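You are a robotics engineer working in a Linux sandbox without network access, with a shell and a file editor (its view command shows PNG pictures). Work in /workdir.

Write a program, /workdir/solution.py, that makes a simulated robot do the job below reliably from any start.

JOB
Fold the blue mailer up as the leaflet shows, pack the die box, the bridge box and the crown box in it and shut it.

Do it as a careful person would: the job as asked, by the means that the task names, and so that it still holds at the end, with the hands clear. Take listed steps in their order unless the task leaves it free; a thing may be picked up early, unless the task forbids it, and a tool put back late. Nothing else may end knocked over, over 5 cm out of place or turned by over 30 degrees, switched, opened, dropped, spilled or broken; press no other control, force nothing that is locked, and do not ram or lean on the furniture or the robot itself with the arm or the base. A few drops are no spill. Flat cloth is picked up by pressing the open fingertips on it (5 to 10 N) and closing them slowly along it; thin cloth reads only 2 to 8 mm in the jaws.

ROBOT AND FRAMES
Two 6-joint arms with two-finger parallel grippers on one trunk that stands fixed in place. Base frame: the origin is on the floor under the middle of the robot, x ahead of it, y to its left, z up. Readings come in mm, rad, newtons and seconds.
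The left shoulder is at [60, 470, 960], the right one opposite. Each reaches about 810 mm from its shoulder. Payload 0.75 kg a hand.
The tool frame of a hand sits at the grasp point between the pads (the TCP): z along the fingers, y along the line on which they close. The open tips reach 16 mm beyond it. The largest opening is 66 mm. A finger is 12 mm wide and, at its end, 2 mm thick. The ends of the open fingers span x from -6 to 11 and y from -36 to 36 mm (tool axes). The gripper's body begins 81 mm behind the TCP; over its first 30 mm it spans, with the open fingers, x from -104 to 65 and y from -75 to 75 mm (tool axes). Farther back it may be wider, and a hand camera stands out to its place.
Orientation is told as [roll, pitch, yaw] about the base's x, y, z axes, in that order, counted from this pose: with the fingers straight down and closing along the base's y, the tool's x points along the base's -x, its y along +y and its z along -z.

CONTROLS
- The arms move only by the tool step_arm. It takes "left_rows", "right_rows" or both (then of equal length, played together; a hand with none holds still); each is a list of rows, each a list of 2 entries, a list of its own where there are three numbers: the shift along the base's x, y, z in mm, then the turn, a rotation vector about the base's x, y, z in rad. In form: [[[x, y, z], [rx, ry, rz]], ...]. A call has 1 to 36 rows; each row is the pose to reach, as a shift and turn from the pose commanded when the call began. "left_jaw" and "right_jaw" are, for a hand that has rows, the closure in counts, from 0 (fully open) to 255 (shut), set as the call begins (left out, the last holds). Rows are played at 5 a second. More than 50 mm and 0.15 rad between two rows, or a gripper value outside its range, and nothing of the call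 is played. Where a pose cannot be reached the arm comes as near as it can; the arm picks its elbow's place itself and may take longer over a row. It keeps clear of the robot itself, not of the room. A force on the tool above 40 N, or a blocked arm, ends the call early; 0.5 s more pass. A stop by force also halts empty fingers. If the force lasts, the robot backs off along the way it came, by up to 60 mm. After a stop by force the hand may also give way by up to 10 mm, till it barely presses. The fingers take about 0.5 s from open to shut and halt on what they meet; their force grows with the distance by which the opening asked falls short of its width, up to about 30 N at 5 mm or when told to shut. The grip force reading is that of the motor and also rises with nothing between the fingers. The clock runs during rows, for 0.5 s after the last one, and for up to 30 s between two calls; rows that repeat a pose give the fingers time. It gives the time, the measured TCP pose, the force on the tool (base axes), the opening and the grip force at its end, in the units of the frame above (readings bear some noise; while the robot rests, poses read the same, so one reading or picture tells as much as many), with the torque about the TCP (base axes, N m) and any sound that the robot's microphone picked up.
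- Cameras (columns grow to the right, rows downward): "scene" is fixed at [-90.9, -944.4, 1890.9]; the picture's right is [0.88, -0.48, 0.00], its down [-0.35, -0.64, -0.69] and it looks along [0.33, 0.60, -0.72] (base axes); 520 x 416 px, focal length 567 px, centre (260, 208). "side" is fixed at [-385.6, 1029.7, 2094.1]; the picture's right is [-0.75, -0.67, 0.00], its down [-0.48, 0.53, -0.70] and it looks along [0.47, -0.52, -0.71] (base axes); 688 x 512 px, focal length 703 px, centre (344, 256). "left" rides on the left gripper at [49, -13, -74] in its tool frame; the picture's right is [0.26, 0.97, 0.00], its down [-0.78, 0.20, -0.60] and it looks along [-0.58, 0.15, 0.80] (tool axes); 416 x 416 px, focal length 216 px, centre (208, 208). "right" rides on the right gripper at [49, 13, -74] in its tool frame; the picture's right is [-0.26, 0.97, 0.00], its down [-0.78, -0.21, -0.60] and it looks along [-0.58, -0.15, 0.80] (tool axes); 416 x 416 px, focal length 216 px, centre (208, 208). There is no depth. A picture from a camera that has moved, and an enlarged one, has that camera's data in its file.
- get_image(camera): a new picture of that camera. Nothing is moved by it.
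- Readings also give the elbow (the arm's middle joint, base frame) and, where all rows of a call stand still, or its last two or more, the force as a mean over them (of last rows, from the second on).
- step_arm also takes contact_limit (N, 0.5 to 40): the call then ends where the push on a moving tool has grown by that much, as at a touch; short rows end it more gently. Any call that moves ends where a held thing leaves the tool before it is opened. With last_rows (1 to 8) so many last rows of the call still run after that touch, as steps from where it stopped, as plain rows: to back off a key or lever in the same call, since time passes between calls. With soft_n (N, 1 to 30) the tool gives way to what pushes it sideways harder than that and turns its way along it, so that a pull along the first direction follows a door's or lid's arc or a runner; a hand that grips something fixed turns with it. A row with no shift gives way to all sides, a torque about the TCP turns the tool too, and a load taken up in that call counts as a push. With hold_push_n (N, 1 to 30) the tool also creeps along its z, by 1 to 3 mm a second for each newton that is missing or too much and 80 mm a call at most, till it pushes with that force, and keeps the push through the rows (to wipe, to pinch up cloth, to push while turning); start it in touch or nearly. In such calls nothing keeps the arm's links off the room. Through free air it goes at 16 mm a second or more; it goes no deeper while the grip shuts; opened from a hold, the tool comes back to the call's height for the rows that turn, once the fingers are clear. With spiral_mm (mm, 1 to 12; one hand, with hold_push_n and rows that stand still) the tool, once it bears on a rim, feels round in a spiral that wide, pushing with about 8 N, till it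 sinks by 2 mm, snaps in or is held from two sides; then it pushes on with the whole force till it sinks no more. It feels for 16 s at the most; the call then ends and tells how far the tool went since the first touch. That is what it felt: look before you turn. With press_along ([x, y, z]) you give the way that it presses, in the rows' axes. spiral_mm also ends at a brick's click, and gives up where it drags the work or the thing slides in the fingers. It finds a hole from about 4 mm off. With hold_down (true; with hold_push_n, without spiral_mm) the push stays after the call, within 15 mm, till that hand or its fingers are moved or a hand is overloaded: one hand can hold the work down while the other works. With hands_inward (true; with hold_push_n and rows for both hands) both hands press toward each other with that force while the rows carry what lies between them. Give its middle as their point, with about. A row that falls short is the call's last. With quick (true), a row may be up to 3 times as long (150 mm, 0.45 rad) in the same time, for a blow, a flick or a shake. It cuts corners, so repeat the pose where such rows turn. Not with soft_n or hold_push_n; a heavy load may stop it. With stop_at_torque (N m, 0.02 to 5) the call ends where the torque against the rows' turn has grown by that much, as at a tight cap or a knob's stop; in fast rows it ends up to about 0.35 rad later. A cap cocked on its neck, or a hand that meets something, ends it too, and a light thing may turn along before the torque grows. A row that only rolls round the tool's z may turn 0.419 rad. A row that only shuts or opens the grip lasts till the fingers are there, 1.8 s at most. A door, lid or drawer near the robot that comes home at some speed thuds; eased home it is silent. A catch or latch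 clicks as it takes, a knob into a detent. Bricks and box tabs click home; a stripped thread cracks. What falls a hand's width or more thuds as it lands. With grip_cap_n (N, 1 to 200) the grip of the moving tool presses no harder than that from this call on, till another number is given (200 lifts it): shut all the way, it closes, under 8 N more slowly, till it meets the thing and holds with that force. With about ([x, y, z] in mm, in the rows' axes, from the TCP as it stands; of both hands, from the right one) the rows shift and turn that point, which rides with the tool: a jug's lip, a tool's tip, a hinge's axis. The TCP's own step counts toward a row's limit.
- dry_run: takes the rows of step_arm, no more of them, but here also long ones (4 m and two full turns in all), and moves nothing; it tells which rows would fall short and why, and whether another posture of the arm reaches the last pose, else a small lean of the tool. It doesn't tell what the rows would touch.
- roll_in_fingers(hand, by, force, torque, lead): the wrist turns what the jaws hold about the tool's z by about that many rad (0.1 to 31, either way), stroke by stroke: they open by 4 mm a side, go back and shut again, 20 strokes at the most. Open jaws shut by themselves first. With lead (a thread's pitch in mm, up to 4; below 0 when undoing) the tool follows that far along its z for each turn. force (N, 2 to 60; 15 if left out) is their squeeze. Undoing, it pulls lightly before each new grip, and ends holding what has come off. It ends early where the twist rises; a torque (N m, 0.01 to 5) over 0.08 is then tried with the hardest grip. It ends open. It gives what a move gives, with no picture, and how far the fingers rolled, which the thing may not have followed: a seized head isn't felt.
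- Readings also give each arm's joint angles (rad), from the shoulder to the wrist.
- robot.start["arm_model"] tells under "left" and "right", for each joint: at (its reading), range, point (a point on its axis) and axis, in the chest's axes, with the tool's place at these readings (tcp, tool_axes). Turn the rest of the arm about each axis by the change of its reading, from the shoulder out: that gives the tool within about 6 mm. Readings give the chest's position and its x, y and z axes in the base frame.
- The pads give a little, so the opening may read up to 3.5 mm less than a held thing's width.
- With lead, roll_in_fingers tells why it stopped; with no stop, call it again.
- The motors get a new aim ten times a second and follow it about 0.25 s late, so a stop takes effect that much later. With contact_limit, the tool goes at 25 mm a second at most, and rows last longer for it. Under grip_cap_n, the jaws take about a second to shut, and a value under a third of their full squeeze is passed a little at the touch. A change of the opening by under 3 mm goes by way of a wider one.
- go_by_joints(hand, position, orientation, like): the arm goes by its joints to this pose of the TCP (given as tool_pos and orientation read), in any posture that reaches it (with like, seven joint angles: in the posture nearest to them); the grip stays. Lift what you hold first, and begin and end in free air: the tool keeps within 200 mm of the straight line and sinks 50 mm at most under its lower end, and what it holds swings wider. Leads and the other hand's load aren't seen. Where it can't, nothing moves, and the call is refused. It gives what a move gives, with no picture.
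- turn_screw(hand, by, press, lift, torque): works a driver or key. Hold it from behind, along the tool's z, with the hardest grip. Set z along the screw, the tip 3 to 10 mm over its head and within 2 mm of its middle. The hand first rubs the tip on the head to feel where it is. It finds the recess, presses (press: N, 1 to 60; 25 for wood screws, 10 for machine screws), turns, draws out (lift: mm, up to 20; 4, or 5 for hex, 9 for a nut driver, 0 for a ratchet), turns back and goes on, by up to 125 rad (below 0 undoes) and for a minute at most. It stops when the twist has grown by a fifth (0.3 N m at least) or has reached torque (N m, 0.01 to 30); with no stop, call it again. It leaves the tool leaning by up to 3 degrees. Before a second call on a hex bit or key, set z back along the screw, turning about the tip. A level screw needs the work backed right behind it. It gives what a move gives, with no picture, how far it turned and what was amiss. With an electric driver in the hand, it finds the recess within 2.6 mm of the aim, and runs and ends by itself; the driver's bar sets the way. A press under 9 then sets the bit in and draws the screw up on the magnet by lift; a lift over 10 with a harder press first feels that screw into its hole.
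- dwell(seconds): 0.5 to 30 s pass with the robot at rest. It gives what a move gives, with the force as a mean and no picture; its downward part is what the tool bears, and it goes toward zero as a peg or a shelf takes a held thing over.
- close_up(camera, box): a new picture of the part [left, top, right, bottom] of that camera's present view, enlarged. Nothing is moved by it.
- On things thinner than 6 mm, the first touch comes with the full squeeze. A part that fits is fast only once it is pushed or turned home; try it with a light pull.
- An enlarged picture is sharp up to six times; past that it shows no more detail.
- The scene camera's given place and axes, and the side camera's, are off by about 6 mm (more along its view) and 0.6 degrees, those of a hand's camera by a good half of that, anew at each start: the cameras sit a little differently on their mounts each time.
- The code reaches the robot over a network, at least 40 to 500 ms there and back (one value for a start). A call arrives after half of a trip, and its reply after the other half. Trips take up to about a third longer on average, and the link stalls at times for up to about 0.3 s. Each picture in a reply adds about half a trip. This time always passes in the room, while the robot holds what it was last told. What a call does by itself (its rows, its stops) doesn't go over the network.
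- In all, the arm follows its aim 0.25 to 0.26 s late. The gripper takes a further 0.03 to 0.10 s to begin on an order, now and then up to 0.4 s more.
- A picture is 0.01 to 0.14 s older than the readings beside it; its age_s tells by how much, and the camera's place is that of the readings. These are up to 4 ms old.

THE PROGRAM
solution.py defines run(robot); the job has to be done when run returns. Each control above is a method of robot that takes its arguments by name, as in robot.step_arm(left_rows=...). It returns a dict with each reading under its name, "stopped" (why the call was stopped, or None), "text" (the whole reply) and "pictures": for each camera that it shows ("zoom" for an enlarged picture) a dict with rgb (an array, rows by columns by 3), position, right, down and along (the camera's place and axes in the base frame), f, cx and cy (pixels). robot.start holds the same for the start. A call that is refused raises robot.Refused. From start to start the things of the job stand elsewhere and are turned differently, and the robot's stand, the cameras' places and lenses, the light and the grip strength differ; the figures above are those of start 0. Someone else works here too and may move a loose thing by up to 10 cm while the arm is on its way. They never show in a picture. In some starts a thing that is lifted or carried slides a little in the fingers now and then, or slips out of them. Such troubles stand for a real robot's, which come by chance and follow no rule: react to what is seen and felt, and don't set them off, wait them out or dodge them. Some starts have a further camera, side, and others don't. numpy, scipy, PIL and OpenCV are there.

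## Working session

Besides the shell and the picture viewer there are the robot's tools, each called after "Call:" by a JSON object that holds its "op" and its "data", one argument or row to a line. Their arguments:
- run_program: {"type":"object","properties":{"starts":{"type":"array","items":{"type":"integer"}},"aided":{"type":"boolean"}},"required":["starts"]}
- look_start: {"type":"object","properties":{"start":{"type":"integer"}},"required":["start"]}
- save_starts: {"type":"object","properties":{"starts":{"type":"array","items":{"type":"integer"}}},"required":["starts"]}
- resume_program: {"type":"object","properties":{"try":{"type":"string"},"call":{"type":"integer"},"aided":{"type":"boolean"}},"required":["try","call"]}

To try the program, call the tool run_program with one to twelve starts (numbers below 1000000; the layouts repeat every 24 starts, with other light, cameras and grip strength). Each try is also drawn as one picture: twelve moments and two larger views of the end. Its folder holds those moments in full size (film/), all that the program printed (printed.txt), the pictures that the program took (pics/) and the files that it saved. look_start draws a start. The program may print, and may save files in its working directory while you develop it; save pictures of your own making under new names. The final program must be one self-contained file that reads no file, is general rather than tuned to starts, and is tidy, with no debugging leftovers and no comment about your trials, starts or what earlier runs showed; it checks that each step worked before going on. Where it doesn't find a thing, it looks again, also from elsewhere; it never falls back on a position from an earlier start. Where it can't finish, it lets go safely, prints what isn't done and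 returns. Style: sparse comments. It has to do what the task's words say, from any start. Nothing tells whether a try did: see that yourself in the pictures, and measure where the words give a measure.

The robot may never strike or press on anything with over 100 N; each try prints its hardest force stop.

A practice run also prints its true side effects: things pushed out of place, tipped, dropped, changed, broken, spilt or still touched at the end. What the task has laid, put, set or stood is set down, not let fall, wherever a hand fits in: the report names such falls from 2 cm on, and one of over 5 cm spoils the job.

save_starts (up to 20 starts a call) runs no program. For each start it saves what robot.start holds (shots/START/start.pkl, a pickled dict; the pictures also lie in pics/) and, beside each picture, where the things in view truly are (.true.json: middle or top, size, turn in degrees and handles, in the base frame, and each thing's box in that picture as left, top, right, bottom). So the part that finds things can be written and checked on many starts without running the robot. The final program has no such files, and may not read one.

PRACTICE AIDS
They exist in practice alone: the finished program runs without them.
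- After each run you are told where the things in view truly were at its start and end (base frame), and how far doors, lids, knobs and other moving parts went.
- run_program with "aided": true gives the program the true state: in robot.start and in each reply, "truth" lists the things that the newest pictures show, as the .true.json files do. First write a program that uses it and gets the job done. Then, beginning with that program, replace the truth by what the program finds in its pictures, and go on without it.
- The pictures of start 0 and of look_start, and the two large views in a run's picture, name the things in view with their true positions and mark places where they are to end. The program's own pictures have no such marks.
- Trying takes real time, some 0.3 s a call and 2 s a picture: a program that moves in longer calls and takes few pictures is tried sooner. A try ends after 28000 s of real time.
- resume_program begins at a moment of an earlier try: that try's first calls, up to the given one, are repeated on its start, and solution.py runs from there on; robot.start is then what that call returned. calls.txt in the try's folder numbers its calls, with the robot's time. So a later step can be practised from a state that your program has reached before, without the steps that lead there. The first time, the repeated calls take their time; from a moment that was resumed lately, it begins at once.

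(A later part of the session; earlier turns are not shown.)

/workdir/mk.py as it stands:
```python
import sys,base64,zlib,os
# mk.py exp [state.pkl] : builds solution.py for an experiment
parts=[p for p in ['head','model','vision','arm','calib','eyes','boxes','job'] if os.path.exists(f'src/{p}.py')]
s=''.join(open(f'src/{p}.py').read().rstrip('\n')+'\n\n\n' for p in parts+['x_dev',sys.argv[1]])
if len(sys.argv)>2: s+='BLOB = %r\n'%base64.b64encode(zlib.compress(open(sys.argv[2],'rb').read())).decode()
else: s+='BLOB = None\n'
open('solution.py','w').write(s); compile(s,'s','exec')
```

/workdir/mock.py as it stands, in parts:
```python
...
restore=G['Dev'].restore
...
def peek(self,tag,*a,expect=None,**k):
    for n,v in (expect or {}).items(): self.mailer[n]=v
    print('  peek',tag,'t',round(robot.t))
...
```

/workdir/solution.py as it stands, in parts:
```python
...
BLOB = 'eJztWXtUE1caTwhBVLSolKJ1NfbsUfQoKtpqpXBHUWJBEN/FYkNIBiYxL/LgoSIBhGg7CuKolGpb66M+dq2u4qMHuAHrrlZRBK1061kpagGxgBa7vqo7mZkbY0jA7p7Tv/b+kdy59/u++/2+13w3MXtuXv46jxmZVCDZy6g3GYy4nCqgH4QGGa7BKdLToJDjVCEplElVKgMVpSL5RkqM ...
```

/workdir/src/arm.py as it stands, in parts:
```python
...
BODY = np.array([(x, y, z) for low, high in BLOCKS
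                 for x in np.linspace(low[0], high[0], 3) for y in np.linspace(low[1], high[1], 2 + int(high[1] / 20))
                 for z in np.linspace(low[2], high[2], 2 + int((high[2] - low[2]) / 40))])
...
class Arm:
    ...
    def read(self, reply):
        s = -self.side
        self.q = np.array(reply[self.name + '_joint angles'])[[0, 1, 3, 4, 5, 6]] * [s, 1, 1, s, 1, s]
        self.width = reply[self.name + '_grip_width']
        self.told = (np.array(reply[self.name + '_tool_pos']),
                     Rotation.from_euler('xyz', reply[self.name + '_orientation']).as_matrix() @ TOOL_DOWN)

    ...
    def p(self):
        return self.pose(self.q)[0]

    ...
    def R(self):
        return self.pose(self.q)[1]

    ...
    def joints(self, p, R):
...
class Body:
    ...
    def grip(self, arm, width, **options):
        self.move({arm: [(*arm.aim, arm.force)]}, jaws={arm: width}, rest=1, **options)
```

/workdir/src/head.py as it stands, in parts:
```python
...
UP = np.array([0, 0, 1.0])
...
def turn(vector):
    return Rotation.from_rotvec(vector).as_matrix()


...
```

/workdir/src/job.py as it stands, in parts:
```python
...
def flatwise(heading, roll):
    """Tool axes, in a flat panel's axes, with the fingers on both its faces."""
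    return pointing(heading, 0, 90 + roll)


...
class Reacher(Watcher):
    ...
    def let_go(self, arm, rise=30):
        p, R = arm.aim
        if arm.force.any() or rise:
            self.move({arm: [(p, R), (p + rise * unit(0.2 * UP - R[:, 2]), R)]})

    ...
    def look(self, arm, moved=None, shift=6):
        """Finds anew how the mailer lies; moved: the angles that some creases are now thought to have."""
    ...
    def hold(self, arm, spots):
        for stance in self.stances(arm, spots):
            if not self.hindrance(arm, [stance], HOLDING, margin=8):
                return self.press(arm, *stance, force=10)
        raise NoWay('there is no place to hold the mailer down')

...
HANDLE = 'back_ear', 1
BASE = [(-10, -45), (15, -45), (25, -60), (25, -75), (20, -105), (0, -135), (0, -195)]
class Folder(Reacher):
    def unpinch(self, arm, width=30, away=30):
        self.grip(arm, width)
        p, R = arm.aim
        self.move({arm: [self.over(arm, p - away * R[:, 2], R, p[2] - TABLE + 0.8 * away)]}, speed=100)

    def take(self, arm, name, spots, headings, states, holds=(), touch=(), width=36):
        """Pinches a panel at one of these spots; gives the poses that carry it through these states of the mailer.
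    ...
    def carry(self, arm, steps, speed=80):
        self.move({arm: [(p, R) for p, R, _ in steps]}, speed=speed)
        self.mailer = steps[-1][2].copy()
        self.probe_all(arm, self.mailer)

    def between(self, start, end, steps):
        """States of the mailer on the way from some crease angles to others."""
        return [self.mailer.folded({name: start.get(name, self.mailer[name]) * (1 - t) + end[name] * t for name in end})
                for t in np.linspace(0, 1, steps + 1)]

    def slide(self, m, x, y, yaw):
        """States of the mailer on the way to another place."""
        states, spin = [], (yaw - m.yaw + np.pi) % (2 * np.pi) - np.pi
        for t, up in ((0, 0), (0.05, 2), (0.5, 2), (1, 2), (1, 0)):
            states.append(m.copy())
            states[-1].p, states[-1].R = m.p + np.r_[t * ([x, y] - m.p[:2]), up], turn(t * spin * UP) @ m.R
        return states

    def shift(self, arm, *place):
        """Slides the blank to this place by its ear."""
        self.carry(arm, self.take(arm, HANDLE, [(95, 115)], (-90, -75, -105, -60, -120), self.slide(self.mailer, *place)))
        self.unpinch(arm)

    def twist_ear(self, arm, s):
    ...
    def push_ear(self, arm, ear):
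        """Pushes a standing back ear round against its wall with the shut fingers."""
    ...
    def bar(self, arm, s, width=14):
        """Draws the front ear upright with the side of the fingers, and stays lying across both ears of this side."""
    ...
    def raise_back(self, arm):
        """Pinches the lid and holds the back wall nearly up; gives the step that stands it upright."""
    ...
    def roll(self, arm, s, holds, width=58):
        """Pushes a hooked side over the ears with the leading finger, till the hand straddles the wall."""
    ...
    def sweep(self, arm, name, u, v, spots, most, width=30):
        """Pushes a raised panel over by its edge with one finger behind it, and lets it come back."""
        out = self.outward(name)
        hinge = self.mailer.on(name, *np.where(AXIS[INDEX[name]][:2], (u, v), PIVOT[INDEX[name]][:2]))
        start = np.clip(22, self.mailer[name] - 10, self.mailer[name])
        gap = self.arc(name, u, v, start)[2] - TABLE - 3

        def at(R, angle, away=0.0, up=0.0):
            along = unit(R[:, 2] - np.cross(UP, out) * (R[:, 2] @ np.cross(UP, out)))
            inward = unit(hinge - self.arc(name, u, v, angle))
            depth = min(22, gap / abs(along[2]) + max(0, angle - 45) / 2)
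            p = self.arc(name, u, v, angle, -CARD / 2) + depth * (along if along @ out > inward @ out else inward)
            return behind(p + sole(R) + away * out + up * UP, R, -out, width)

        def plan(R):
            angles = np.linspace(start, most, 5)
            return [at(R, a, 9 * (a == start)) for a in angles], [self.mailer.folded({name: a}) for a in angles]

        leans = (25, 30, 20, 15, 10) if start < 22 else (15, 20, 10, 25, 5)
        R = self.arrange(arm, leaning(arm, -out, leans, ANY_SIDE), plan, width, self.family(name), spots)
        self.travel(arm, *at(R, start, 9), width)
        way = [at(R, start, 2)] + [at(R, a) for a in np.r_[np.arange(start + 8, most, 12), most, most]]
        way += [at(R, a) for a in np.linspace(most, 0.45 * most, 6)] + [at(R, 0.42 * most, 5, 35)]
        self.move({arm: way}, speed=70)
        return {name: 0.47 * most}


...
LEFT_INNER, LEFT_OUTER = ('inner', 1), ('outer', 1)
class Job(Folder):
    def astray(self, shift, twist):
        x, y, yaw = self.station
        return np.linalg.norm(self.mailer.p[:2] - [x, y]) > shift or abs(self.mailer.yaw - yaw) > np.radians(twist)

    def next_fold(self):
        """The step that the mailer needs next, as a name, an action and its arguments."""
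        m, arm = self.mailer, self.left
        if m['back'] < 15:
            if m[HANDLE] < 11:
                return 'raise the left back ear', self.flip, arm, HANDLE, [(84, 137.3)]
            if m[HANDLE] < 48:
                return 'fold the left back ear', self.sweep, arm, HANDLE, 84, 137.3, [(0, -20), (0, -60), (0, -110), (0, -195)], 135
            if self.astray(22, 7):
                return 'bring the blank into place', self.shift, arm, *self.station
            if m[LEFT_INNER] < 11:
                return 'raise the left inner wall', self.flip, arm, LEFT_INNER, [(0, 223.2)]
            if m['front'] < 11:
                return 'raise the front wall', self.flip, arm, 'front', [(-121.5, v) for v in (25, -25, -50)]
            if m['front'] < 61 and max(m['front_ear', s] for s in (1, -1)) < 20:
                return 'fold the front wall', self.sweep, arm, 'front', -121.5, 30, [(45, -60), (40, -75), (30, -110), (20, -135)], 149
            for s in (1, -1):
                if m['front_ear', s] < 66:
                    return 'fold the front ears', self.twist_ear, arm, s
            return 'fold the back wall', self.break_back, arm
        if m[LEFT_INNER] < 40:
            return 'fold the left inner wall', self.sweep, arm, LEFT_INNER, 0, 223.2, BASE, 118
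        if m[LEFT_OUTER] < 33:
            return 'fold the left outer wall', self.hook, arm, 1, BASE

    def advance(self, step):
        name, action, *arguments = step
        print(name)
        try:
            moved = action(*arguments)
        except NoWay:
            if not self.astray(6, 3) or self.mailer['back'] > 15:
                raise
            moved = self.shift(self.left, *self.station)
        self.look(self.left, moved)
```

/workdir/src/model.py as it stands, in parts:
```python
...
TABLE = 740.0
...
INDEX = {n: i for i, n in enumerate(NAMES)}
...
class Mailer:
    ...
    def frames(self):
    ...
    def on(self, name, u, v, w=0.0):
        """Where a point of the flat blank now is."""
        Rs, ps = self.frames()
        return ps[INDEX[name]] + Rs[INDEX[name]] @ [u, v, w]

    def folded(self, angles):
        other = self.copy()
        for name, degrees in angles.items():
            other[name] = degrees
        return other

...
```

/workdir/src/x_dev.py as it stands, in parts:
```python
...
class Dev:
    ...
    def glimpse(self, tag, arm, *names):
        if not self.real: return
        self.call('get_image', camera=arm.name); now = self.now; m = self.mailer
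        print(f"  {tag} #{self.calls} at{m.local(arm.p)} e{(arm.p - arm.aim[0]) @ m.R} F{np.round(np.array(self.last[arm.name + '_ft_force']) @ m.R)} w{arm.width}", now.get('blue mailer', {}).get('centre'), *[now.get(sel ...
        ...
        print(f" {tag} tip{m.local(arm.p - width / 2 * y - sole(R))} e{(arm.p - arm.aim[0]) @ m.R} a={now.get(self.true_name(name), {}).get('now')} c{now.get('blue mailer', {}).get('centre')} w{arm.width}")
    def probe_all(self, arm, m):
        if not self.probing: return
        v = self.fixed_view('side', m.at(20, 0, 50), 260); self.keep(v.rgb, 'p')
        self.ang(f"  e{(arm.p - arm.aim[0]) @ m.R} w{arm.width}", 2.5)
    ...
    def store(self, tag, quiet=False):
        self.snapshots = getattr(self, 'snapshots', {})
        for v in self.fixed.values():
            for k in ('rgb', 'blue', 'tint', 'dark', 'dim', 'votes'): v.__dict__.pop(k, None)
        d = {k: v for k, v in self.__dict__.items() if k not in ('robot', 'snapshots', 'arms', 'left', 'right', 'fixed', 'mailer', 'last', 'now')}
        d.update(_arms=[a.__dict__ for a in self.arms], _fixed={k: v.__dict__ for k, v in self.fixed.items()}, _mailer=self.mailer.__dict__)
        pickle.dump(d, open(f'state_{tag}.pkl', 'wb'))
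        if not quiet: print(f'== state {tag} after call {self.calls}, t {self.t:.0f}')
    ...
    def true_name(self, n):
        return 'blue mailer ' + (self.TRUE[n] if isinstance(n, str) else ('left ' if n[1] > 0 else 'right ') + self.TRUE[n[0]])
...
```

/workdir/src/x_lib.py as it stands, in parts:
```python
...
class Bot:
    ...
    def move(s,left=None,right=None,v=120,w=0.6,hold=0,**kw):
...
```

Call:
{"op": "resume_program", "data": {
  "try": "068_start22",
  "call": 108,
  "aided": true
}}

```text
start 22: the program crashed; ended at 455 s after 98 calls; force stops 0; side effects: case mailer right inner is still touched; picture: runs/069_start22/film.png
truly, at the start (base frame, mm): blue mailer middle [374.0, 163.0, 741.0], turned -80.0 degrees; die box middle [587.0, -188.0, 755.0], turned -87.0 degrees; blue mailer inside top [378.0, 164.0, 743.0], turned -80.0 degrees; bridge box middle [502.0, -183.0, 754.0], turned -94.0 degrees; crown box middle [422.0, -178.0, 754.0], turned -100.0 degrees; blue mailer front wall middle [286.0, 148.0, 741.0], turned to 0.0 degrees (shut 90.0, open 0.0); blue mailer right front ear middle [306.0, 40.0, 741.0], turned to -0.0 degrees (shut 90.0, open 0.0); blue mailer right outer wall middle [395.0, 44.0, 741.0], turned to -0.0 degrees (shut 90.0, open 0.0); blue mailer right wall top middle [401.0, 9.0, 741.0], turned to 0.0 degrees (shut 90.0, open 0.0); blue mailer back wall middle [461.0, 179.0, 741.0], turned to 0.0 degrees (shut 90.0, open 0.0); blue mailer left front ear middle [268.0, 256.0, 741.0], turned to -0.0 degrees (shut 90.0, open 0.0); blue mailer right back ear middle [479.0, 70.0, 741.0], turned to 0.0 degrees (shut 90.0, open 0.0); blue mailer left outer wall middle [353.0, 282.0,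 741.0], turned to -0.0 degrees (shut 90.0, open 0.0); blue mailer right inner wall middle [407.0, -26.0, 741.0], turned to 0.0 degrees (shut 90.0, open 0.0); blue mailer left wall top middle [346.0, 318.0, 741.0], turned to 0.0 degrees (shut 90.0, open 0.0); blue mailer left back ear middle [441.0, 287.0, 741.0], turned to 0.0 degrees (shut 90.0, open 0.0)
truly, at the end (base frame, mm): blue mailer middle [406.0, 162.0, 742.0], turned -82.0 degrees; die box middle [587.0, -188.0, 755.0], turned -87.0 degrees; blue mailer inside top [410.0, 163.0, 743.0], turned -82.0 degrees; bridge box middle [502.0, -183.0, 754.0], turned -94.0 degrees; crown box middle [421.0, -180.0, 754.0], turned -98.0 degrees; blue mailer right inner wall middle [434.0, -28.0, 741.0], turned to 0.5 degrees (shut 90.0, open 0.0); blue mailer right wall top middle [429.0, 7.0, 741.0], turned to -0.5 degrees (shut 90.0, open 0.0); blue mailer right outer wall middle [424.0, 42.0, 742.0], turned to -0.0 degrees (shut 90.0, open 0.0); blue mailer left inner wall middle [388.0, 290.0, 822.0], turned to 63.4 degrees (shut 90.0, open 0.0); blue mailer right front ear middle [372.0, 67.0, 780.0], turned to 79.2 degrees (shut 90.0, open 0.0); blue mailer right back ear middle [506.0, 65.0, 754.0], turned to 1.2 degrees (shut 90.0, open 0.0); blue mailer left front ear middle [347.0, 243.0, 780.0], turned to 82.3 degrees (shut 90.0, open 0.0); blue mailer left wall top middle [387.0, 298.0, 789.0], turned to 2.5 degrees (shut 90.0, open 0.0); blue mailer left outer wall middle [390.0, 273.0, 764.0], turned to 43.9 degrees (shut 90.0, open 0.0); blue mailer left back ear middle [468.0, 269.0, 774.0], turned to 60.8 degrees (shut 90.0, open 0.0); blue mailer front wall middle [337.0, 152.0, 771.0], turned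 to 64.3 degrees (shut 90.0, open 0.0)
truly, parts that move: blue mailer front wall turns from 90 (shut) to 0 (open) degrees: 0 at the start, 0 to 89.8 on the way, 64.3 at the end; blue mailer right front ear turns from 90 (shut) to 0 (open) degrees: -0 at the start, -0.4 to 150.9 on the way, 79.2 at the end; blue mailer right outer wall turns from 90 (shut) to 0 (open) degrees: -0 at the start, -0.3 to 4.4 on the way, -0 at the end; blue mailer right wall top turns from 90 (shut) to 0 (open) degrees: 0 at the start, -0.5 to 0.6 on the way, -0.5 at the end; blue mailer back wall turns from 90 (shut) to 0 (open) degrees: 0 at the start, -0.1 to 38.5 on the way, 24.1 at the end; blue mailer left front ear turns from 90 (shut) to 0 (open) degrees: -0 at the start, -0.8 to 156.8 on the way, 82.3 at the end; blue mailer right back ear turns from 90 (shut) to 0 (open) degrees: 0 at the start, 0 to 2.5 on the way, 1.2 at the end; blue mailer left outer wall turns from 90 (shut) to 0 (open) degrees: -0 at the start, -0.1 to 91.9 on the way, 43.9 at the end
  saw z7 #138 t292 [409.1 154.9] 9.5 e[ 1.1 -1.1 -0.5] -0.5 0.74 lfe=77
fold the front ears
     left z[0.04, -0.26, -0.97]>[0.13, 0.24, -0.96] x[-0.   1.  -0.3] other at[  10.  -195.     9.4] z[0.4, 0.65, -0.64] gap 37
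  saw z8 #156 t330 [409.3 155.8] 9.8 e[ 1.3 -1.2 -0.5] -0.2 0.76 rfe=79
fold the back wall
       Counter({'the joints': 10})
       Counter({'the joints': 9, "finger ('front_ear', 1)": 1})
       Counter({'the joints': 10})
       Counter({'the joints': 10})
       Counter({'the joints': 10})
break 80 50
  saw z9 #173 t378 [406.2 159.9] 8.3 e[ 1.2 -1.1  0.5] -0.7 0.72 ba=29 lbe=50
fold the left inner wall
     left z[-0.0, -0.42, -0.91]>[-0.0, -0.42, -0.91] x[-1.  0.  0.] other at[  25.2 -108.9    3.6] z[0.18, 0.38, -0.91] gap 39
  saw z10 #181 t397 [406.1 160.4] 8.4 e[ 1.1 -0.6  0.5] -0.6 0.72 fr=64 ba=25 li=26?
fold the left inner wall
     left z[-0.0, -0.26, -0.97]>[-0.0, -0.26, -0.97] x[-1.  0.  0.] other at[  25.  -109.5    3.6] z[0.18, 0.38, -0.91] gap 40
  saw z11 #189 t415 [406.5 159.7] 8.4 e[ 1.5 -1.3  0.5] -0.6 0.70 lo=2(6) li=41?
fold the left outer wall
       Counter({'the joints': 17, 'the table': 1})
     left z[0.0, -0.73, -0.68]>[-0.0, 0.45, -0.89] x[-1.  0.  0.] other at[   0.  -195.     4.7] z[0.31, 0.56, -0.77] gap 43
hook 140 91.8
  saw z12 #206 t453 [406.9 161.1] 7.9 e[ 0.9 -0.9 -0.5] -0.1 0.73 lfe=78(82) lbe=62 lo=44 li=66(63)
== state hooked after call 206, t 453
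       Counter({'the joints': 21, 'the table': 3})
Traceback (most recent call last):
  File "solution.py", line 1573, in run
    up = b.raise_back(L); b.look(R, {'back': 78, 'lid': 7})
  File "solution.py", line 1275, in raise_back
    steps = self.take(arm, 'lid', [(180, 72), (195, 72), (212, 72)], (-120, -130, -110, -100), states, None, [('wing', 1)])
  File "solution.py", line 1139, in take
    before, first, *poses = plan(self.arrange(arm, options, plan, 6, [name, *touch], holds))[0]
                                 ~~~~~~~~~~~~^^^^^^^^^^^^^^^^^^^^^^^^^^^^^^^^^^^^^^^^^^^^^^
  File "solution.py", line 1492, in arrange
    try: return super().arrange(*a)
                ~~~~~~~~~~~~~~~^^^^
  File "solution.py", line 1110, in arrange
    raise NoWay(f'the hands cannot get at the {moved[0]}')
<run_path>.NoWay: the hands cannot get at the lid
```

```bash
cd /workdir; head -c 1500 runs/069_start22/printed.txt | cut -c1-160; python - <<'E'
s=open('src/job.py').read()
s=s.replace('''        """Slides the blank to this place by its ear."""
        self.carry(arm, self.take(arm, HANDLE, [(95, 115)], (-90, -75, -105, -60, -120), self.slide(self.mailer, *place)))
        self.unpinch(arm)
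''','''        """Slides the mailer to this place by its front wall or, while that is down, by its ear."""
        m = self.mailer
        if m['front'] > 50:
            states = self.slide(m.folded({'front': max(80, m['front'])}), *place)
            steps = self.take(arm, 'front', [(-101, v) for v in (25, -25, 45)], (0, -15, 15, -30, 30), states, (), width=30)
        else:
            steps = self.take(arm, HANDLE, [(95, 115)], (-90, -75, -105, -60, -120), self.slide(m, *place))
        self.carry(arm, steps)
        self.unpinch(arm)
        return {'front': m['front']}
''')
open('src/job.py','w').write(s)
E
cat > src/e27.py <<'E'
class X(Dev, Job): pass
def run(robot):
    b = X.__new__(X).restore(robot, BLOB); L, R = b.arms; o, t, i = [(k, 1) for k in ('outer', 'top', 'inner')]
    b.T = {}; b.station = 372, 140, np.radians(13)
    if not b.real: b.station = eval(__import__('os').environ.get('ST', '372,140,.227'))
    b.look(L, b.shift(L, *b.station)); b.hold(R, BASE)
    up = b.raise_back(L); b.look(R, {'back': 78, 'lid': 7})
    b.push_ear(R, ('back_ear', -1)); b.move({L: [(*up[:2], -3 * UP)]}, speed=50); b.look(R, {('back_ear', -1): 88, 'back': 88})
    b.bar(R, -1); b.let_go(L, 0); b.unpinch(L); b.look(L, {'lid': 0}); b.store('free')
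    b.roll(L, 1, None); b.store('rolled')
    g = lambda tag: b.glimpse(tag, L, o, t, i, 'front', 'back')
    g('loose'); p, A = L.aim
    for cap in (7, 12, 18):
        b.grip(L, 0, grip_cap_n=cap); g(f'cap{cap}')
        for f in (8, 15, 22):
            b.move({L: [(p - 2 * UP, A, -f * UP)]}, speed=20, rest=2); g(f)
            if b.now.get(b.true_name(t), {}).get('now', 0) > 84: break
        else:
            b.move({L: [(L.p, A)]}, speed=20); p = L.p; continue
        break
    b.move({L: [(L.p, A)]}, speed=20); b.store('pressed')
    b.grip(L, 20, grip_cap_n=200); g('open20'); b.grip(L, 36); g('open36'); b.peek('open', keep=True)
E
python mk.py e27 runs/069_start22/state_hooked.pkl; python mock.py 2>&1| grep -v "look t" | cut -c1-150 | tail -12
```

```text
fold the front wall
     left z[0.14, 0.62, -0.78]>[0.14, 0.62, -0.78] x[ 0.1 -0.8 -0.6] other at[  30.  -110.     8.8] z[0.11, 0.7, -0.71] gap 36
  saw z6 #120 t247 [409.  154.1] 9.6 e[ 1.  -0.9 -0.5] -0.4 0.76 fr=68
fold the front ears
     left z[0.03, -0.0, -1.0]>[0.03, 0.0, -1.0] x[ 0. -1.  0.] other at[  10.  -195.     3.6] z[0.33, 0.26, -0.91] gap 69
  saw z7 #138 t292 [409.1 154.9] 9.5 e[ 1.1 -1.1 -0.5] -0.5 0.74 lfe=77
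fold the front ears
     left z[0.04, -0.26, -0.97]>[0.13, 0.24, -0.96] x[-0.   1.  -0.3] other at[  10.  -195.     9.4] z[0.4, 0.65, -0.64] gap 37
  saw z8 #156 t330 [409.3 155.8] 9.8 e[ 1.3 -1.2 -0.5] -0.2 0.76 rfe=79
fold the back wall
       Counter({'the joints': 10})
       Counter({'the joints': 9, "finger ('front_ear', 1)": 1})
       Counter({'the joints': 10})
       Counter({'the joints': 10})
       Counter({'the joints': 10})
break 80 50
  saw z9 #173 t378 [406.2 159.9] 8.3 e[ 1.2 -1.1  0.5] -0.7 0.72 ba=29 lbe=50
fold the left inner wall
     left z[-0.0, -0.42, -0.91]>[-0.0, -0.42, -0.91] x[-1.  0.  0.] other at[  25.2 -108.9    3.6] z[0.18, 0.38, -0.91] gap 39
  saw z10 #181 t397 [406.1 160.4] 8.4 e[ 1.1 -0.6  0.5] -0.6 0.72 fr=64 ba=25 li=26?
fold the left inner wall
     left z[-0.0, -0.26, -0.97]>[-0.0, -0.26, -0.97] x[-1.  0.  0.] other at[  25.  -109.5    3.6] z[0.18, 0.38, -0.91] gap 40
  saw z11 #189 t415 [406.5 159.7] 8.4 e[ 1.5 -1.3  0.5] -0.6 0.70 lo=2(6) li=41?
fold the left outer wall
       Counter({'the joints': 17, 'the t
    up = b.raise_back(L); b.look(R, {'back': 78, 'lid': 7})
  File "solution.py", line 1282, in raise_back
    steps = self.take(arm, 'lid', [(180, 72), (195, 72), (212, 72)], (-120, -130, -110, -100), states, None, [('wing', 1)])
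  File "solution.py", line 1139, in take
    before, first, *poses = plan(self.arrange(arm, options, plan, 6, [name, *touch], holds))[0]
                                 ~~~~~~~~~~~~^^^^^^^^^^^^^^^^^^^^^^^^^^^^^^^^^^^^^^^^^^^^^^
  File "solution.py", line 1499, in arrange
    try: return super().arrange(*a)
                ~~~~~~~~~~~~~~~^^^^
  File "solution.py", line 1110, in arrange
    raise NoWay(f'the hands cannot get at the {moved[0]}')
sol.NoWay: the hands cannot get at the lid
```

```bash
cd /workdir; cat t12.py; cat > t30.py <<'E'
exec(open('t12.py').read())
m0=b.mailer
for x,y,yaw in [(372,140,13),(372,200,13),(400,150,10),(372,140,0)]:
  for back in (22,32):
    m=m0.folded({'back':back}); m.p[:2]=x,y; m.R=turn([0,0,np.radians(yaw)]); b.mailer=m
    states=b.between({}, {'back': 88, 'lid': 7}, 4)
    ok=[]
    for name,spot in [('lid',(180,72)),('lid',(215,72)),('tuck',(250,60)),('tuck',(272,55))]:
      for h in (-60,-70,-80,-90,-100,-110,-120,-130,-140):
        for roll in (0,180):
            poses=[(s.on(name,*spot), s.frames()[0][INDEX[name]]@flatwise(h,roll)) for s in states]
            poses=[(poses[0][0]-45*poses[0][1][:,2],poses[0][1])]+poses
            q=np.unwrap([L.joints(*p) for p in poses],axis=0)
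            room=np.minimum(q-L.LOW,L.HIGH-q).min(0); low=min((p+BODY@R.T)[:,2].min() for p,R in poses)-TABLE
            if room.min()>0 and low>8: ok.append(f'{name[0]}{spot[0]}/{h}/{roll}')
            if (x,y,yaw,back,roll)==(372,140,13,22,0) and h in(-70,-90,-110,-130) or 0: print(name,spot,h,roll,np.round(room,2).tolist(),round(low))
    print(x,y,yaw,back,ok)
E
python t30.py | cut -c1-330
```

```text
import pickle, numpy as np
src=open('solution.py').read(); G={'__name__':'sol'}; exec(compile(src,'solution.py','exec'),G); G.pop('__name__'); globals().update(G)
class Rb: start=pickle.load(open('shots/22/start.pkl','rb'))
b=X.__new__(X).restore(Rb,BLOB); L,R=b.arms
lid (180, 72) -70 0 [2.85, 0.13, 0.92, 0.69, 0.21, 1.7] -54
lid (180, 72) -90 0 [2.89, 0.16, 0.76, 1.03, 0.57, 1.47] -33
lid (180, 72) -110 0 [2.84, 0.12, 0.7, 1.13, 0.5, 1.17] -20
lid (180, 72) -130 0 [2.73, -0.06, 0.26, 1.46, 0.26, 0.84] -8
lid (215, 72) -70 0 [2.85, 0.15, 0.85, 0.73, 0.23, 1.61] -41
lid (215, 72) -90 0 [2.88, 0.15, 0.72, 1.04, 0.58, 1.35] -20
lid (215, 72) -110 0 [2.84, 0.07, 0.63, 1.18, 0.47, 1.04] -7
lid (215, 72) -130 0 [2.72, -0.34, -0.35, 1.6, 0.12, 0.51] 5
tuck (250, 60) -70 0 [2.8, 0.16, 0.8, 0.73, 0.27, 1.47] -27
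tuck (250, 60) -90 0 [2.84, 0.12, 0.71, 1.01, 0.61, 1.19] -8
tuck (250, 60) -110 0 [2.8, -0.02, 0.37, 1.24, 0.43, 0.84] 3
tuck (250, 60) -130 0 [2.69, -0.34, -0.35, 1.67, 0.1, 0.45] 14
tuck (272, 55) -70 0 [2.79, 0.15, 0.78, 0.74, 0.3, 1.41] -20
tuck (272, 55) -90 0 [2.83, 0.09, 0.71, 1.01, 0.62, 1.1] -1
tuck (272, 55) -110 0 [2.78, -0.11, 0.16, 1.28, 0.41, 0.71] 11
tuck (272, 55) -130 0 [2.68, -0.32, -0.35, 1.66, 0.1, 0.43] 22
372 140 13 22 []
372 140 13 32 ['l180/-120/0', 'l180/-120/180', 'l180/-130/0', 'l180/-130/180', 'l180/-140/0', 'l180/-140/180', 'l215/-100/0', 'l215/-100/180', 'l215/-110/0', 'l215/-110/180', 'l215/-120/0', 'l215/-120/180', 'l215/-130/0', 'l215/-130/180', 't250/-80/0', 't250/-90/0', 't250/-90/180', 't250/-100/0', 't250/-100/180', 't250/-110/0', 
372 200 13 22 []
372 200 13 32 ['l180/-120/0', 'l180/-120/180', 'l180/-130/0', 'l180/-130/180', 'l180/-140/0', 'l180/-140/180', 'l215/-100/0', 'l215/-100/180', 'l215/-110/0', 'l215/-110/180', 'l215/-120/0', 'l215/-120/180', 'l215/-130/0', 'l215/-130/180', 't250/-80/0', 't250/-90/0', 't250/-90/180', 't250/-100/0', 't250/-100/180', 't250/-110/0', 
400 150 10 22 []
400 150 10 32 ['l180/-120/0', 'l180/-120/180', 'l215/-100/0', 'l215/-100/180', 'l215/-110/0', 'l215/-110/180', 't250/-80/0', 't250/-80/180', 't250/-90/0', 't250/-90/180', 't250/-100/0', 't250/-100/180', 't272/-80/0', 't272/-80/180', 't272/-90/0', 't272/-90/180', 't272/-100/0', 't272/-100/180']
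372 140 0 22 []
372 140 0 32 ['l215/-100/0', 'l215/-100/180', 't250/-80/0', 't250/-80/180', 't250/-90/0', 't250/-90/180', 't272/-80/0', 't272/-80/180', 't272/-90/0']
```

View /workdir/runs/069_start22/z10_look.png

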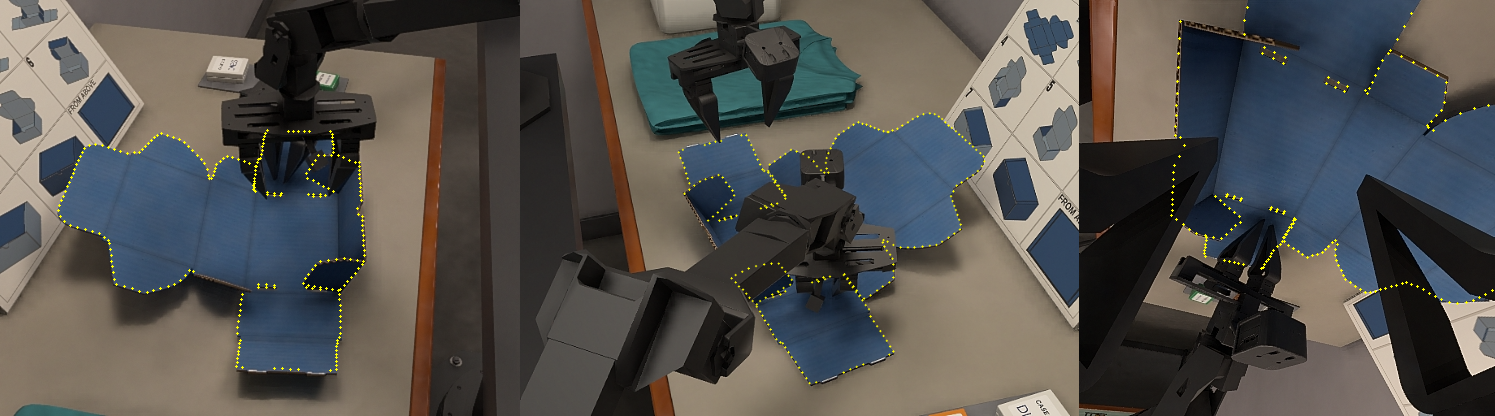

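```bash
cd /workdir; python - <<'E'
s=open('src/job.py').read()
s=s.replace('''        steps = self.take(arm, 'lid', [(180, 72), (195, 72), (212, 72)], (-120, -130, -110, -100), states, None, [('wing', 1)])
''','''        try:
            steps = self.take(arm, 'lid', [(180, 72), (195, 72), (212, 72)], (-120, -130, -110, -100), states, None, [('wing', 1)])
        except NoWay:
            steps = self.take(arm, 'tuck', [(250, 58), (270, 54)], (-100, -110, -90, -80), states, None, ['lid'])
''')
s=s.replace('''        self.move({arm: way}, speed=70)
        return {name: 0.47 * most}''','''        for part in np.array_split(np.arange(len(way)), 5 if self.probing else 1):
            self.move({arm: [way[k] for k in part]}, speed=70)
            if self.probing: self.glimpse('sweep', arm, name, ('top', 1), ('outer', 1))
        return {name: 0.47 * most}''')
s=s.replace('''            return 'fold the back wall', self.break_back, arm''','''            self.station = self.stations[1]
            if self.astray(12, 5):
                return 'bring the blank into place', self.shift, arm, *self.station
            return 'fold the back wall', self.break_back, arm''')
s=s.replace("if m[LEFT_INNER] < 40:","if m[LEFT_INNER] < 36:")
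s=s.replace('''            if not self.astray(6, 3) or self.mailer['back'] > 15:''','''            if not self.astray(6, 3):''')
open('src/job.py','w').write(s)
s=open('src/x_dev.py').read()
s=s.replace("    def probe_all(self, arm, m):\n        if not self.probing: return","    def probe_all(self, arm, m):\n        if self.probing != 2: return")
open('src/x_dev.py','w').write(s)
s=open('src/e27.py').read()
s=s.replace('''b.station = 372, 140, np.radians(13)
    if not b.real: b.station = eval(__import__('os').environ.get('ST', '372,140,.227'))
    b.look(L, b.shift(L, *b.station)); b.hold(R, BASE)
''','''b.probing = 1; b.stations = [b.station, eval(__import__('os').environ.get('ST', '372,140,.21'))]
    for k in range(9):
        step = b.next_fold()
        if not step: break
        b.advance(step)
    else: return
''')
open('src/e27.py','w').write(s)
E
python mk.py e27 runs/069_start22/state_156.pkl; python mock.py 2>&1| grep -v "look t" | cut -c1-150 | tail -22
```

```text
     left z[-0.0, -0.42, -0.91]>[-0.0, -0.42, -0.91] x[-1.  0.  0.] other at[   0.  -135.     3.6] z[0.31, 0.29, -0.91] gap 38
fold the left outer wall
       Counter({'the joints': 17, 'the platform': 1})
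     left z[0.0, -0.56, -0.83]>[-0.0, 0.45, -0.89] x[-1.  0.  0.] other at[   0.  -195.     4.7] z[0.34, 0.54, -0.77] gap 42
hook 140 91.8
     left z[-0.43, -0.87, -0.25]>[0.04, -0.87, -0.5] x[-0.7  0.5 -0.4] other at[   0.  -195.     4.7] z[0.34, 0.54, -0.77] gap 172
     right z[0.37, 0.8, -0.47]>[0.37, 0.8, -0.47] x[-0.2 -0.4 -0.9] other at[ 75.1  72.  121.9] z[-0.04, -0.87, -0.5] gap 106
     right z[-0.0, 0.93, -0.37]>[-0.0, 0.93, -0.37] x[-0.  -0.4 -0.9] other at[ 53.7  72.  123.2] z[0.04, -0.87, -0.5] gap 106
     left z[0.21, -0.24, -0.95]>[0.21, -0.03, -0.98] x[1.  0.1 0.2] other at[ -3.  -65.8  53.4] z[-0.0, 0.93, -0.37] gap 99
   MOCK call 247 left body near ('inner', 1)
   MOCK call 248 left body near ('inner', 1)
   MOCK call 249 left body near ('inner', 1)
   MOCK call 250 left body near ('inner', 1)
   MOCK call 251 left body near ('inner', 1)
   MOCK call 252 left body near ('inner', 1)
   MOCK call 253 left body near ('inner', 1)
   MOCK call 254 left body near ('inner', 1)
   MOCK call 255 left body near ('inner', 1)
   MOCK call 256 left body near ('inner', 1)
   MOCK call 257 left body near ('inner', 1)
   MOCK call 258 left body near ('inner', 1)
  peek open t 208
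```

Call:
{"op": "resume_program", "data": {
  "try": "069_start22",
  "call": 156,
  "aided": true
}}

```text
start 22: the program crashed; ended at 609 s after 136 calls; force stops 0; side effects: case mailer right front ear is still touched; picture: runs/070_start22/film.png
truly, at the start (base frame, mm): blue mailer middle [374.0, 163.0, 741.0], turned -80.0 degrees; die box middle [587.0, -188.0, 755.0], turned -87.0 degrees; blue mailer inside top [378.0, 164.0, 743.0], turned -80.0 degrees; bridge box middle [502.0, -183.0, 754.0], turned -94.0 degrees; crown box middle [422.0, -178.0, 754.0], turned -100.0 degrees; blue mailer front wall middle [286.0, 148.0, 741.0], turned to 0.0 degrees (shut 90.0, open 0.0); blue mailer right front ear middle [306.0, 40.0, 741.0], turned to -0.0 degrees (shut 90.0, open 0.0); blue mailer right outer wall middle [395.0, 44.0, 741.0], turned to -0.0 degrees (shut 90.0, open 0.0); blue mailer right wall top middle [401.0, 9.0, 741.0], turned to 0.0 degrees (shut 90.0, open 0.0); blue mailer back wall middle [461.0, 179.0, 741.0], turned to 0.0 degrees (shut 90.0, open 0.0); blue mailer left front ear middle [268.0, 256.0, 741.0], turned to -0.0 degrees (shut 90.0, open 0.0); blue mailer right back ear middle [479.0, 70.0, 741.0], turned to 0.0 degrees (shut 90.0, open 0.0); blue mailer left outer wall middle [353.0, 282.0, 741.0], turned to -0.0 degrees (shut 90.0, open 0.0); blue mailer right inner wall middle [407.0, -26.0, 741.0], turned to 0.0 degrees (shut 90.0, open 0.0); blue mailer left wall top middle [346.0, 318.0, 741.0], turned to 0.0 degrees (shut 90.0, open 0.0); blue mailer left back ear middle [441.0, 287.0, 741.0], turned to 0.0 degrees (shut 90.0, open 0.0)
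truly, at the end (base frame, mm): blue mailer middle [287.0, 137.0, 743.0], turned -79.0 degrees; die box middle [587.0, -188.0, 755.0], turned -87.0 degrees; blue mailer inside top [290.0, 138.0, 745.0], turned -79.0 degrees; bridge box middle [502.0, -183.0, 754.0], turned -94.0 degrees; crown box middle [421.0, -180.0, 754.0], turned -98.0 degrees; blue mailer right front ear middle [273.0, 40.0, 772.0], turned to 74.1 degrees (shut 90.0, open 0.0); blue mailer right outer wall middle [309.0, 18.0, 741.0], turned to 1.1 degrees (shut 90.0, open 0.0); blue mailer right wall top middle [316.0, -17.0, 742.0], turned to 1.0 degrees (shut 90.0, open 0.0); blue mailer right back ear middle [390.0, 45.0, 755.0], turned to 1.1 degrees (shut 90.0, open 0.0); blue mailer left inner wall middle [262.0, 266.0, 824.0], turned to 62.5 degrees (shut 90.0, open 0.0); blue mailer front wall middle [232.0, 126.0, 775.0], turned to 92.3 degrees (shut 90.0, open 0.0); blue mailer right inner wall middle [323.0, -52.0, 742.0], turned to 0.3 degrees (shut 90.0, open 0.0); blue mailer left front ear middle [241.0, 215.0, 775.0], turned to 87.9 degrees (shut 90.0, open 0.0); blue mailer back wall middle [371.0, 153.0, 757.0], turned to 25.2 degrees (shut 90.0, open 0.0); blue mailer left wall top middle [260.0, 273.0, 791.0], turned to 1.2 degrees (shut 90.0, open 0.0); blue mailer left outer wall middle [265.0, 247.0, 767.0], turned to 41.7 degrees (shut 90.0, open 0.0)
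truly, parts that move: blue mailer front wall turns from 90 (shut) to 0 (open) degrees: 0 at the start, 0 to 92.4 on the way, 92.3 at the end; blue mailer right front ear turns from 90 (shut) to 0 (open) degrees: -0 at the start, -0.4 to 151 on the way, 74.1 at the end; blue mailer right outer wall turns from 90 (shut) to 0 (open) degrees: -0 at the start, -0.6 to 5.2 on the way, 1.1 at the end; blue mailer right wall top turns from 90 (shut) to 0 (open) degrees: 0 at the start, -0.5 to 1.2 on the way, 1 at the end; blue mailer back wall turns from 90 (shut) to 0 (open) degrees: 0 at the start, -0.1 to 62.9 on the way, 25.2 at the end; blue mailer left front ear turns from 90 (shut) to 0 (open) degrees: -0 at the start, -0.9 to 156.5 on the way, 87.9 at the end; blue mailer right back ear turns from 90 (shut) to 0 (open) degrees: 0 at the start, 0 to 13.4 on the way, 1.1 at the end; blue mailer left outer wall turns from 90 (shut) to 0 (open) degrees: -0 at the start, -0 to 93.2 on the way, 41.7 at the end
 0.  -195.     4.7] z[0.33, 0.55, -0.77] gap 42
hook 140 91.8
  saw z13 #238 t483 [375.8 146. ] 10.8 e[ 0.8 -1.  -0.5] -0.2 0.73 fr=63 lo=44 li=65
       Counter({'the table': 14, 'the joints': 10})
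     left z[-0.16, -0.98, -0.07]>[0.01, -0.98, -0.17] x[-0.9  0.2 -0.4] other at[  -0.5 -195.2    4.7] z[0.33, 0.55, -0.77] gap 172
  saw z14 #253 t514 [377.2 151.6] 11.2 e[44.2  7.6 -1.5] 0.2 0.06 ba=78? li=7(10) tu=-2(10)
  saw z15 #253 t514 [333.5 142.9] 10.8 e[ 0.5 -1.1 -1.5] -0.2 0.58 ba=63? tu=-2(10)
     right z[0.21, 0.79, -0.57]>[0.21, 0.79, -0.57] x[-1.   0.3  0. ] other at[123.9  53.2 191.5] z[-0.02, -0.98, -0.17] gap 99
  saw z16 #264 t544 [331.8 144.2] 10.4 e[40.8  5.2 -2.5] 0.4 0.07 ba=80(59) tu=-2(24) rbe=85(1) rw=1(-5)
  saw z17 #264 t544 [290.4 136.8] 10.1 e[-0.6 -2.2 -2.5] 0.1 0.38 ba=59 tu=-2(24) rbe=67(1) rw=1(-5)
  saw z18 #268 t556 [333.  144.3] 10.1 e[42.   6.3 -2.5] 0.1 0.10 ba=78(59) tu=-2(24) rbe=87(1) rw=1(-5)
  saw z19 #268 t556 [290.1 136.9] 10.2 e[-0.9 -1.1 -2.5] 0.2 0.41 ba=59 tu=-2(24) rbe=98(1) rw=1(-5)
     right z[-0.0, 0.93, -0.37]>[-0.0, 0.93, -0.37] x[-0.  -0.4 -0.9] other at[133.4  52.4 193. ] z[0.02, -0.98, -0.17] gap 99
  saw z20 #284 t590 [285.7 136.4] 10.8 e[-1.3 -0.6 -2.5] -0.2 0.30 fr=91 ba=58(25) li=-4? lfe=81(88) rbe=98(1)
  saw z21 #284 t590 [285.7 136.4] 10.8 e[-1.3 -0.6 -2.5] -0.2 0.29 ba=59(25) lfe=81(88) rbe=98(1)
  saw z22 #288 t598 [287.4 135.2] 10.3 e[ 0.4 -1.8 -2.5] -0.7 0.29 ba=59(25) lfe=80(88) rbe=98(1)
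  saw z23 #288 t598 [287.5 135. ] 10.3 e[ 0.5 -2.  -2.5] -0.7 0.29 ba=59(25) lfe=80(88) rbe=98(1)
  saw z24 #292 t607 [286.  136.2] 10.5 e[-1.  -0.8 -1.5] -0.5 0.26 ba=59(25) lfe=81(88) rbe=97(1)
  saw z25 #292 t607 [288.5 135.7] 11.2 e[ 1.5 -1.3 -1.5] 0.2 0.18 ba=59(25) lfe=81(88) rfe=78(74) rbe=98(1)
Traceback (most recent call last):
  File "solution.py", line 1588, in run
    b.bar(R, -1); b.let_go(L, 0); b.unpinch(L); b.look(L, {'lid': 0}); b.store('free')
                                                ~~~~~~^^^^^^^^^^^^^^^
  File "solution.py", line 1490, in look
    m = super().look(*a, **k); self.store(str(self.calls), quiet=True); return m
  File "solution.py", line 1045, in look
    raise Trouble('the mailer was lost from sight')
<run_path>.Trouble: the mailer was lost from sight
```

```bash
cd /workdir; head -32 runs/070_start22/printed.txt | cut -c1-170
```

```text
bring the blank into place
  saw z9 #169 t348 [374.7 142.7] 12.1 e[ 0.7 -0.3 -0.5] 0.1 0.79
fold the back wall
       Counter({'the joints': 10})
       Counter({'the joints': 8, 'the platform': 1, "finger ('front_ear', 1)": 1})
       Counter({'the joints': 10})
       Counter({'the joints': 10})
break 80 75
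  saw z10 #183 t382 [374.1 146. ] 11.6 e[ 0.1 -1.   0.5] -0.4 0.76 ba=29
fold the left inner wall
     left z[-0.0, -0.42, -0.91]>[-0.0, -0.42, -0.91] x[-1.  0.  0.] other at[   0.  -135.     3.6] z[0.31, 0.29, -0.91] gap 38
  sweep #191 at[  0.1 180.7  35.2] e[ 0.1  2.9 -1.5] F[-2.  3. -6.] w29.9 [374.0, 147.0, 741.0] 36.3 6.5 1.6
  sweep #193 at[  1.2 145.8  46.9] e[ 1.2  4.4 -2.1] F[-5.  8.  2.] w30.5 [374.0, 147.0, 749.0] 35.1 6.6 12.6
  sweep #195 at[  2.3 132.6  43.8] e[ 2.3  4.6 -1. ] F[-6.  8.  5.] w30.4 [374.0, 147.0, 749.0] 28.4 4.7 21.1
  sweep #197 at[  0.  155.3  48.2] e[ 0.   0.2 -0.3] F[ 6. -4. -6.] w29.9 [374.0, 146.0, 750.0] 28.0 3.6 13.1
  sweep #199 at[ -0.6 183.5  69.9] e[-0.6  0.1 -1.2] F[-3. -1. -6.] w29.9 [374.0, 147.0, 748.0] 24.5 2.3 11.3
  saw z11 #204 t417 [374.7 145.8] 11.3 e[ 0.7 -1.2  0.5] -0.7 0.72 ba=25 lo=1(6) li=35?
fold the left inner wall
     left z[-0.0, -0.26, -0.97]>[-0.0, -0.26, -0.97] x[-1.  0.  0.] other at[   0.2 -134.8    3.6] z[0.31, 0.29, -0.91] gap 38
  sweep #208 at[  0.3 176.9  36.5] e[ 0.3  2.3 -0.9] F[-1.  3. -6.] w30.2 [374.0, 147.0, 741.0] 31.5 4.8 10.6
  sweep #210 at[  1.4 142.3  44.4] e[ 1.4  6.5 -1.4] F[-6.  9.  3.] w30.4 [374.0, 146.0, 741.0] 43.5 11.2 21.2
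  sweep #212 at[  2.4 132.2  41.3] e[ 2.4  5.3 -1.1] F[-4.  8.  2.] w30.3 [374.0, 146.0, 741.0] 30.1 6.1 33.4
  sweep #214 at[  0.7 154.   45.3] e[ 0.7  0.1 -0.9] F[ 5. -5. -4.] w29.7 [374.0, 146.0, 747.0] 28.0 3.8 21.0
  sweep #216 at[ -0.5 185.6  67.2] e[-0.5 -0.1 -0.6] F[-0.  0. -6.] w29.7 [374.0, 146.0, 743.0] 23.4 1.8 16.9
  saw z12 #221 t443 [374.4 145.5] 11.1 e[ 0.4 -0.5  0.5] 0.1 0.68 lo=1(13) li=41?
fold the left outer wall
       Counter({'the joints': 18})
     left z[0.0, -0.74, -0.67]>[-0.0, 0.45, -0.89] x[-1.  0.  0.] other at[   0.  -195.     4.7] z[0.33, 0.55, -0.77] gap 42
hook 140 91.8
  saw z13 #238 t483 [375.8 146. ] 10.8 e[ 0.8 -1.  -0.5] -0.2 0.73 fr=63 lo=44 li=65
       Counter({'the table': 14, 'the joints': 10})
     left z[-0.16, -0.98, -0.07]>[0.01, -0.98, -0.17] x[-0.9  0.2 -0.4] other at[  -0.5 -195.2    4.7] z[0.33, 0.55, -0.77] gap 172
```

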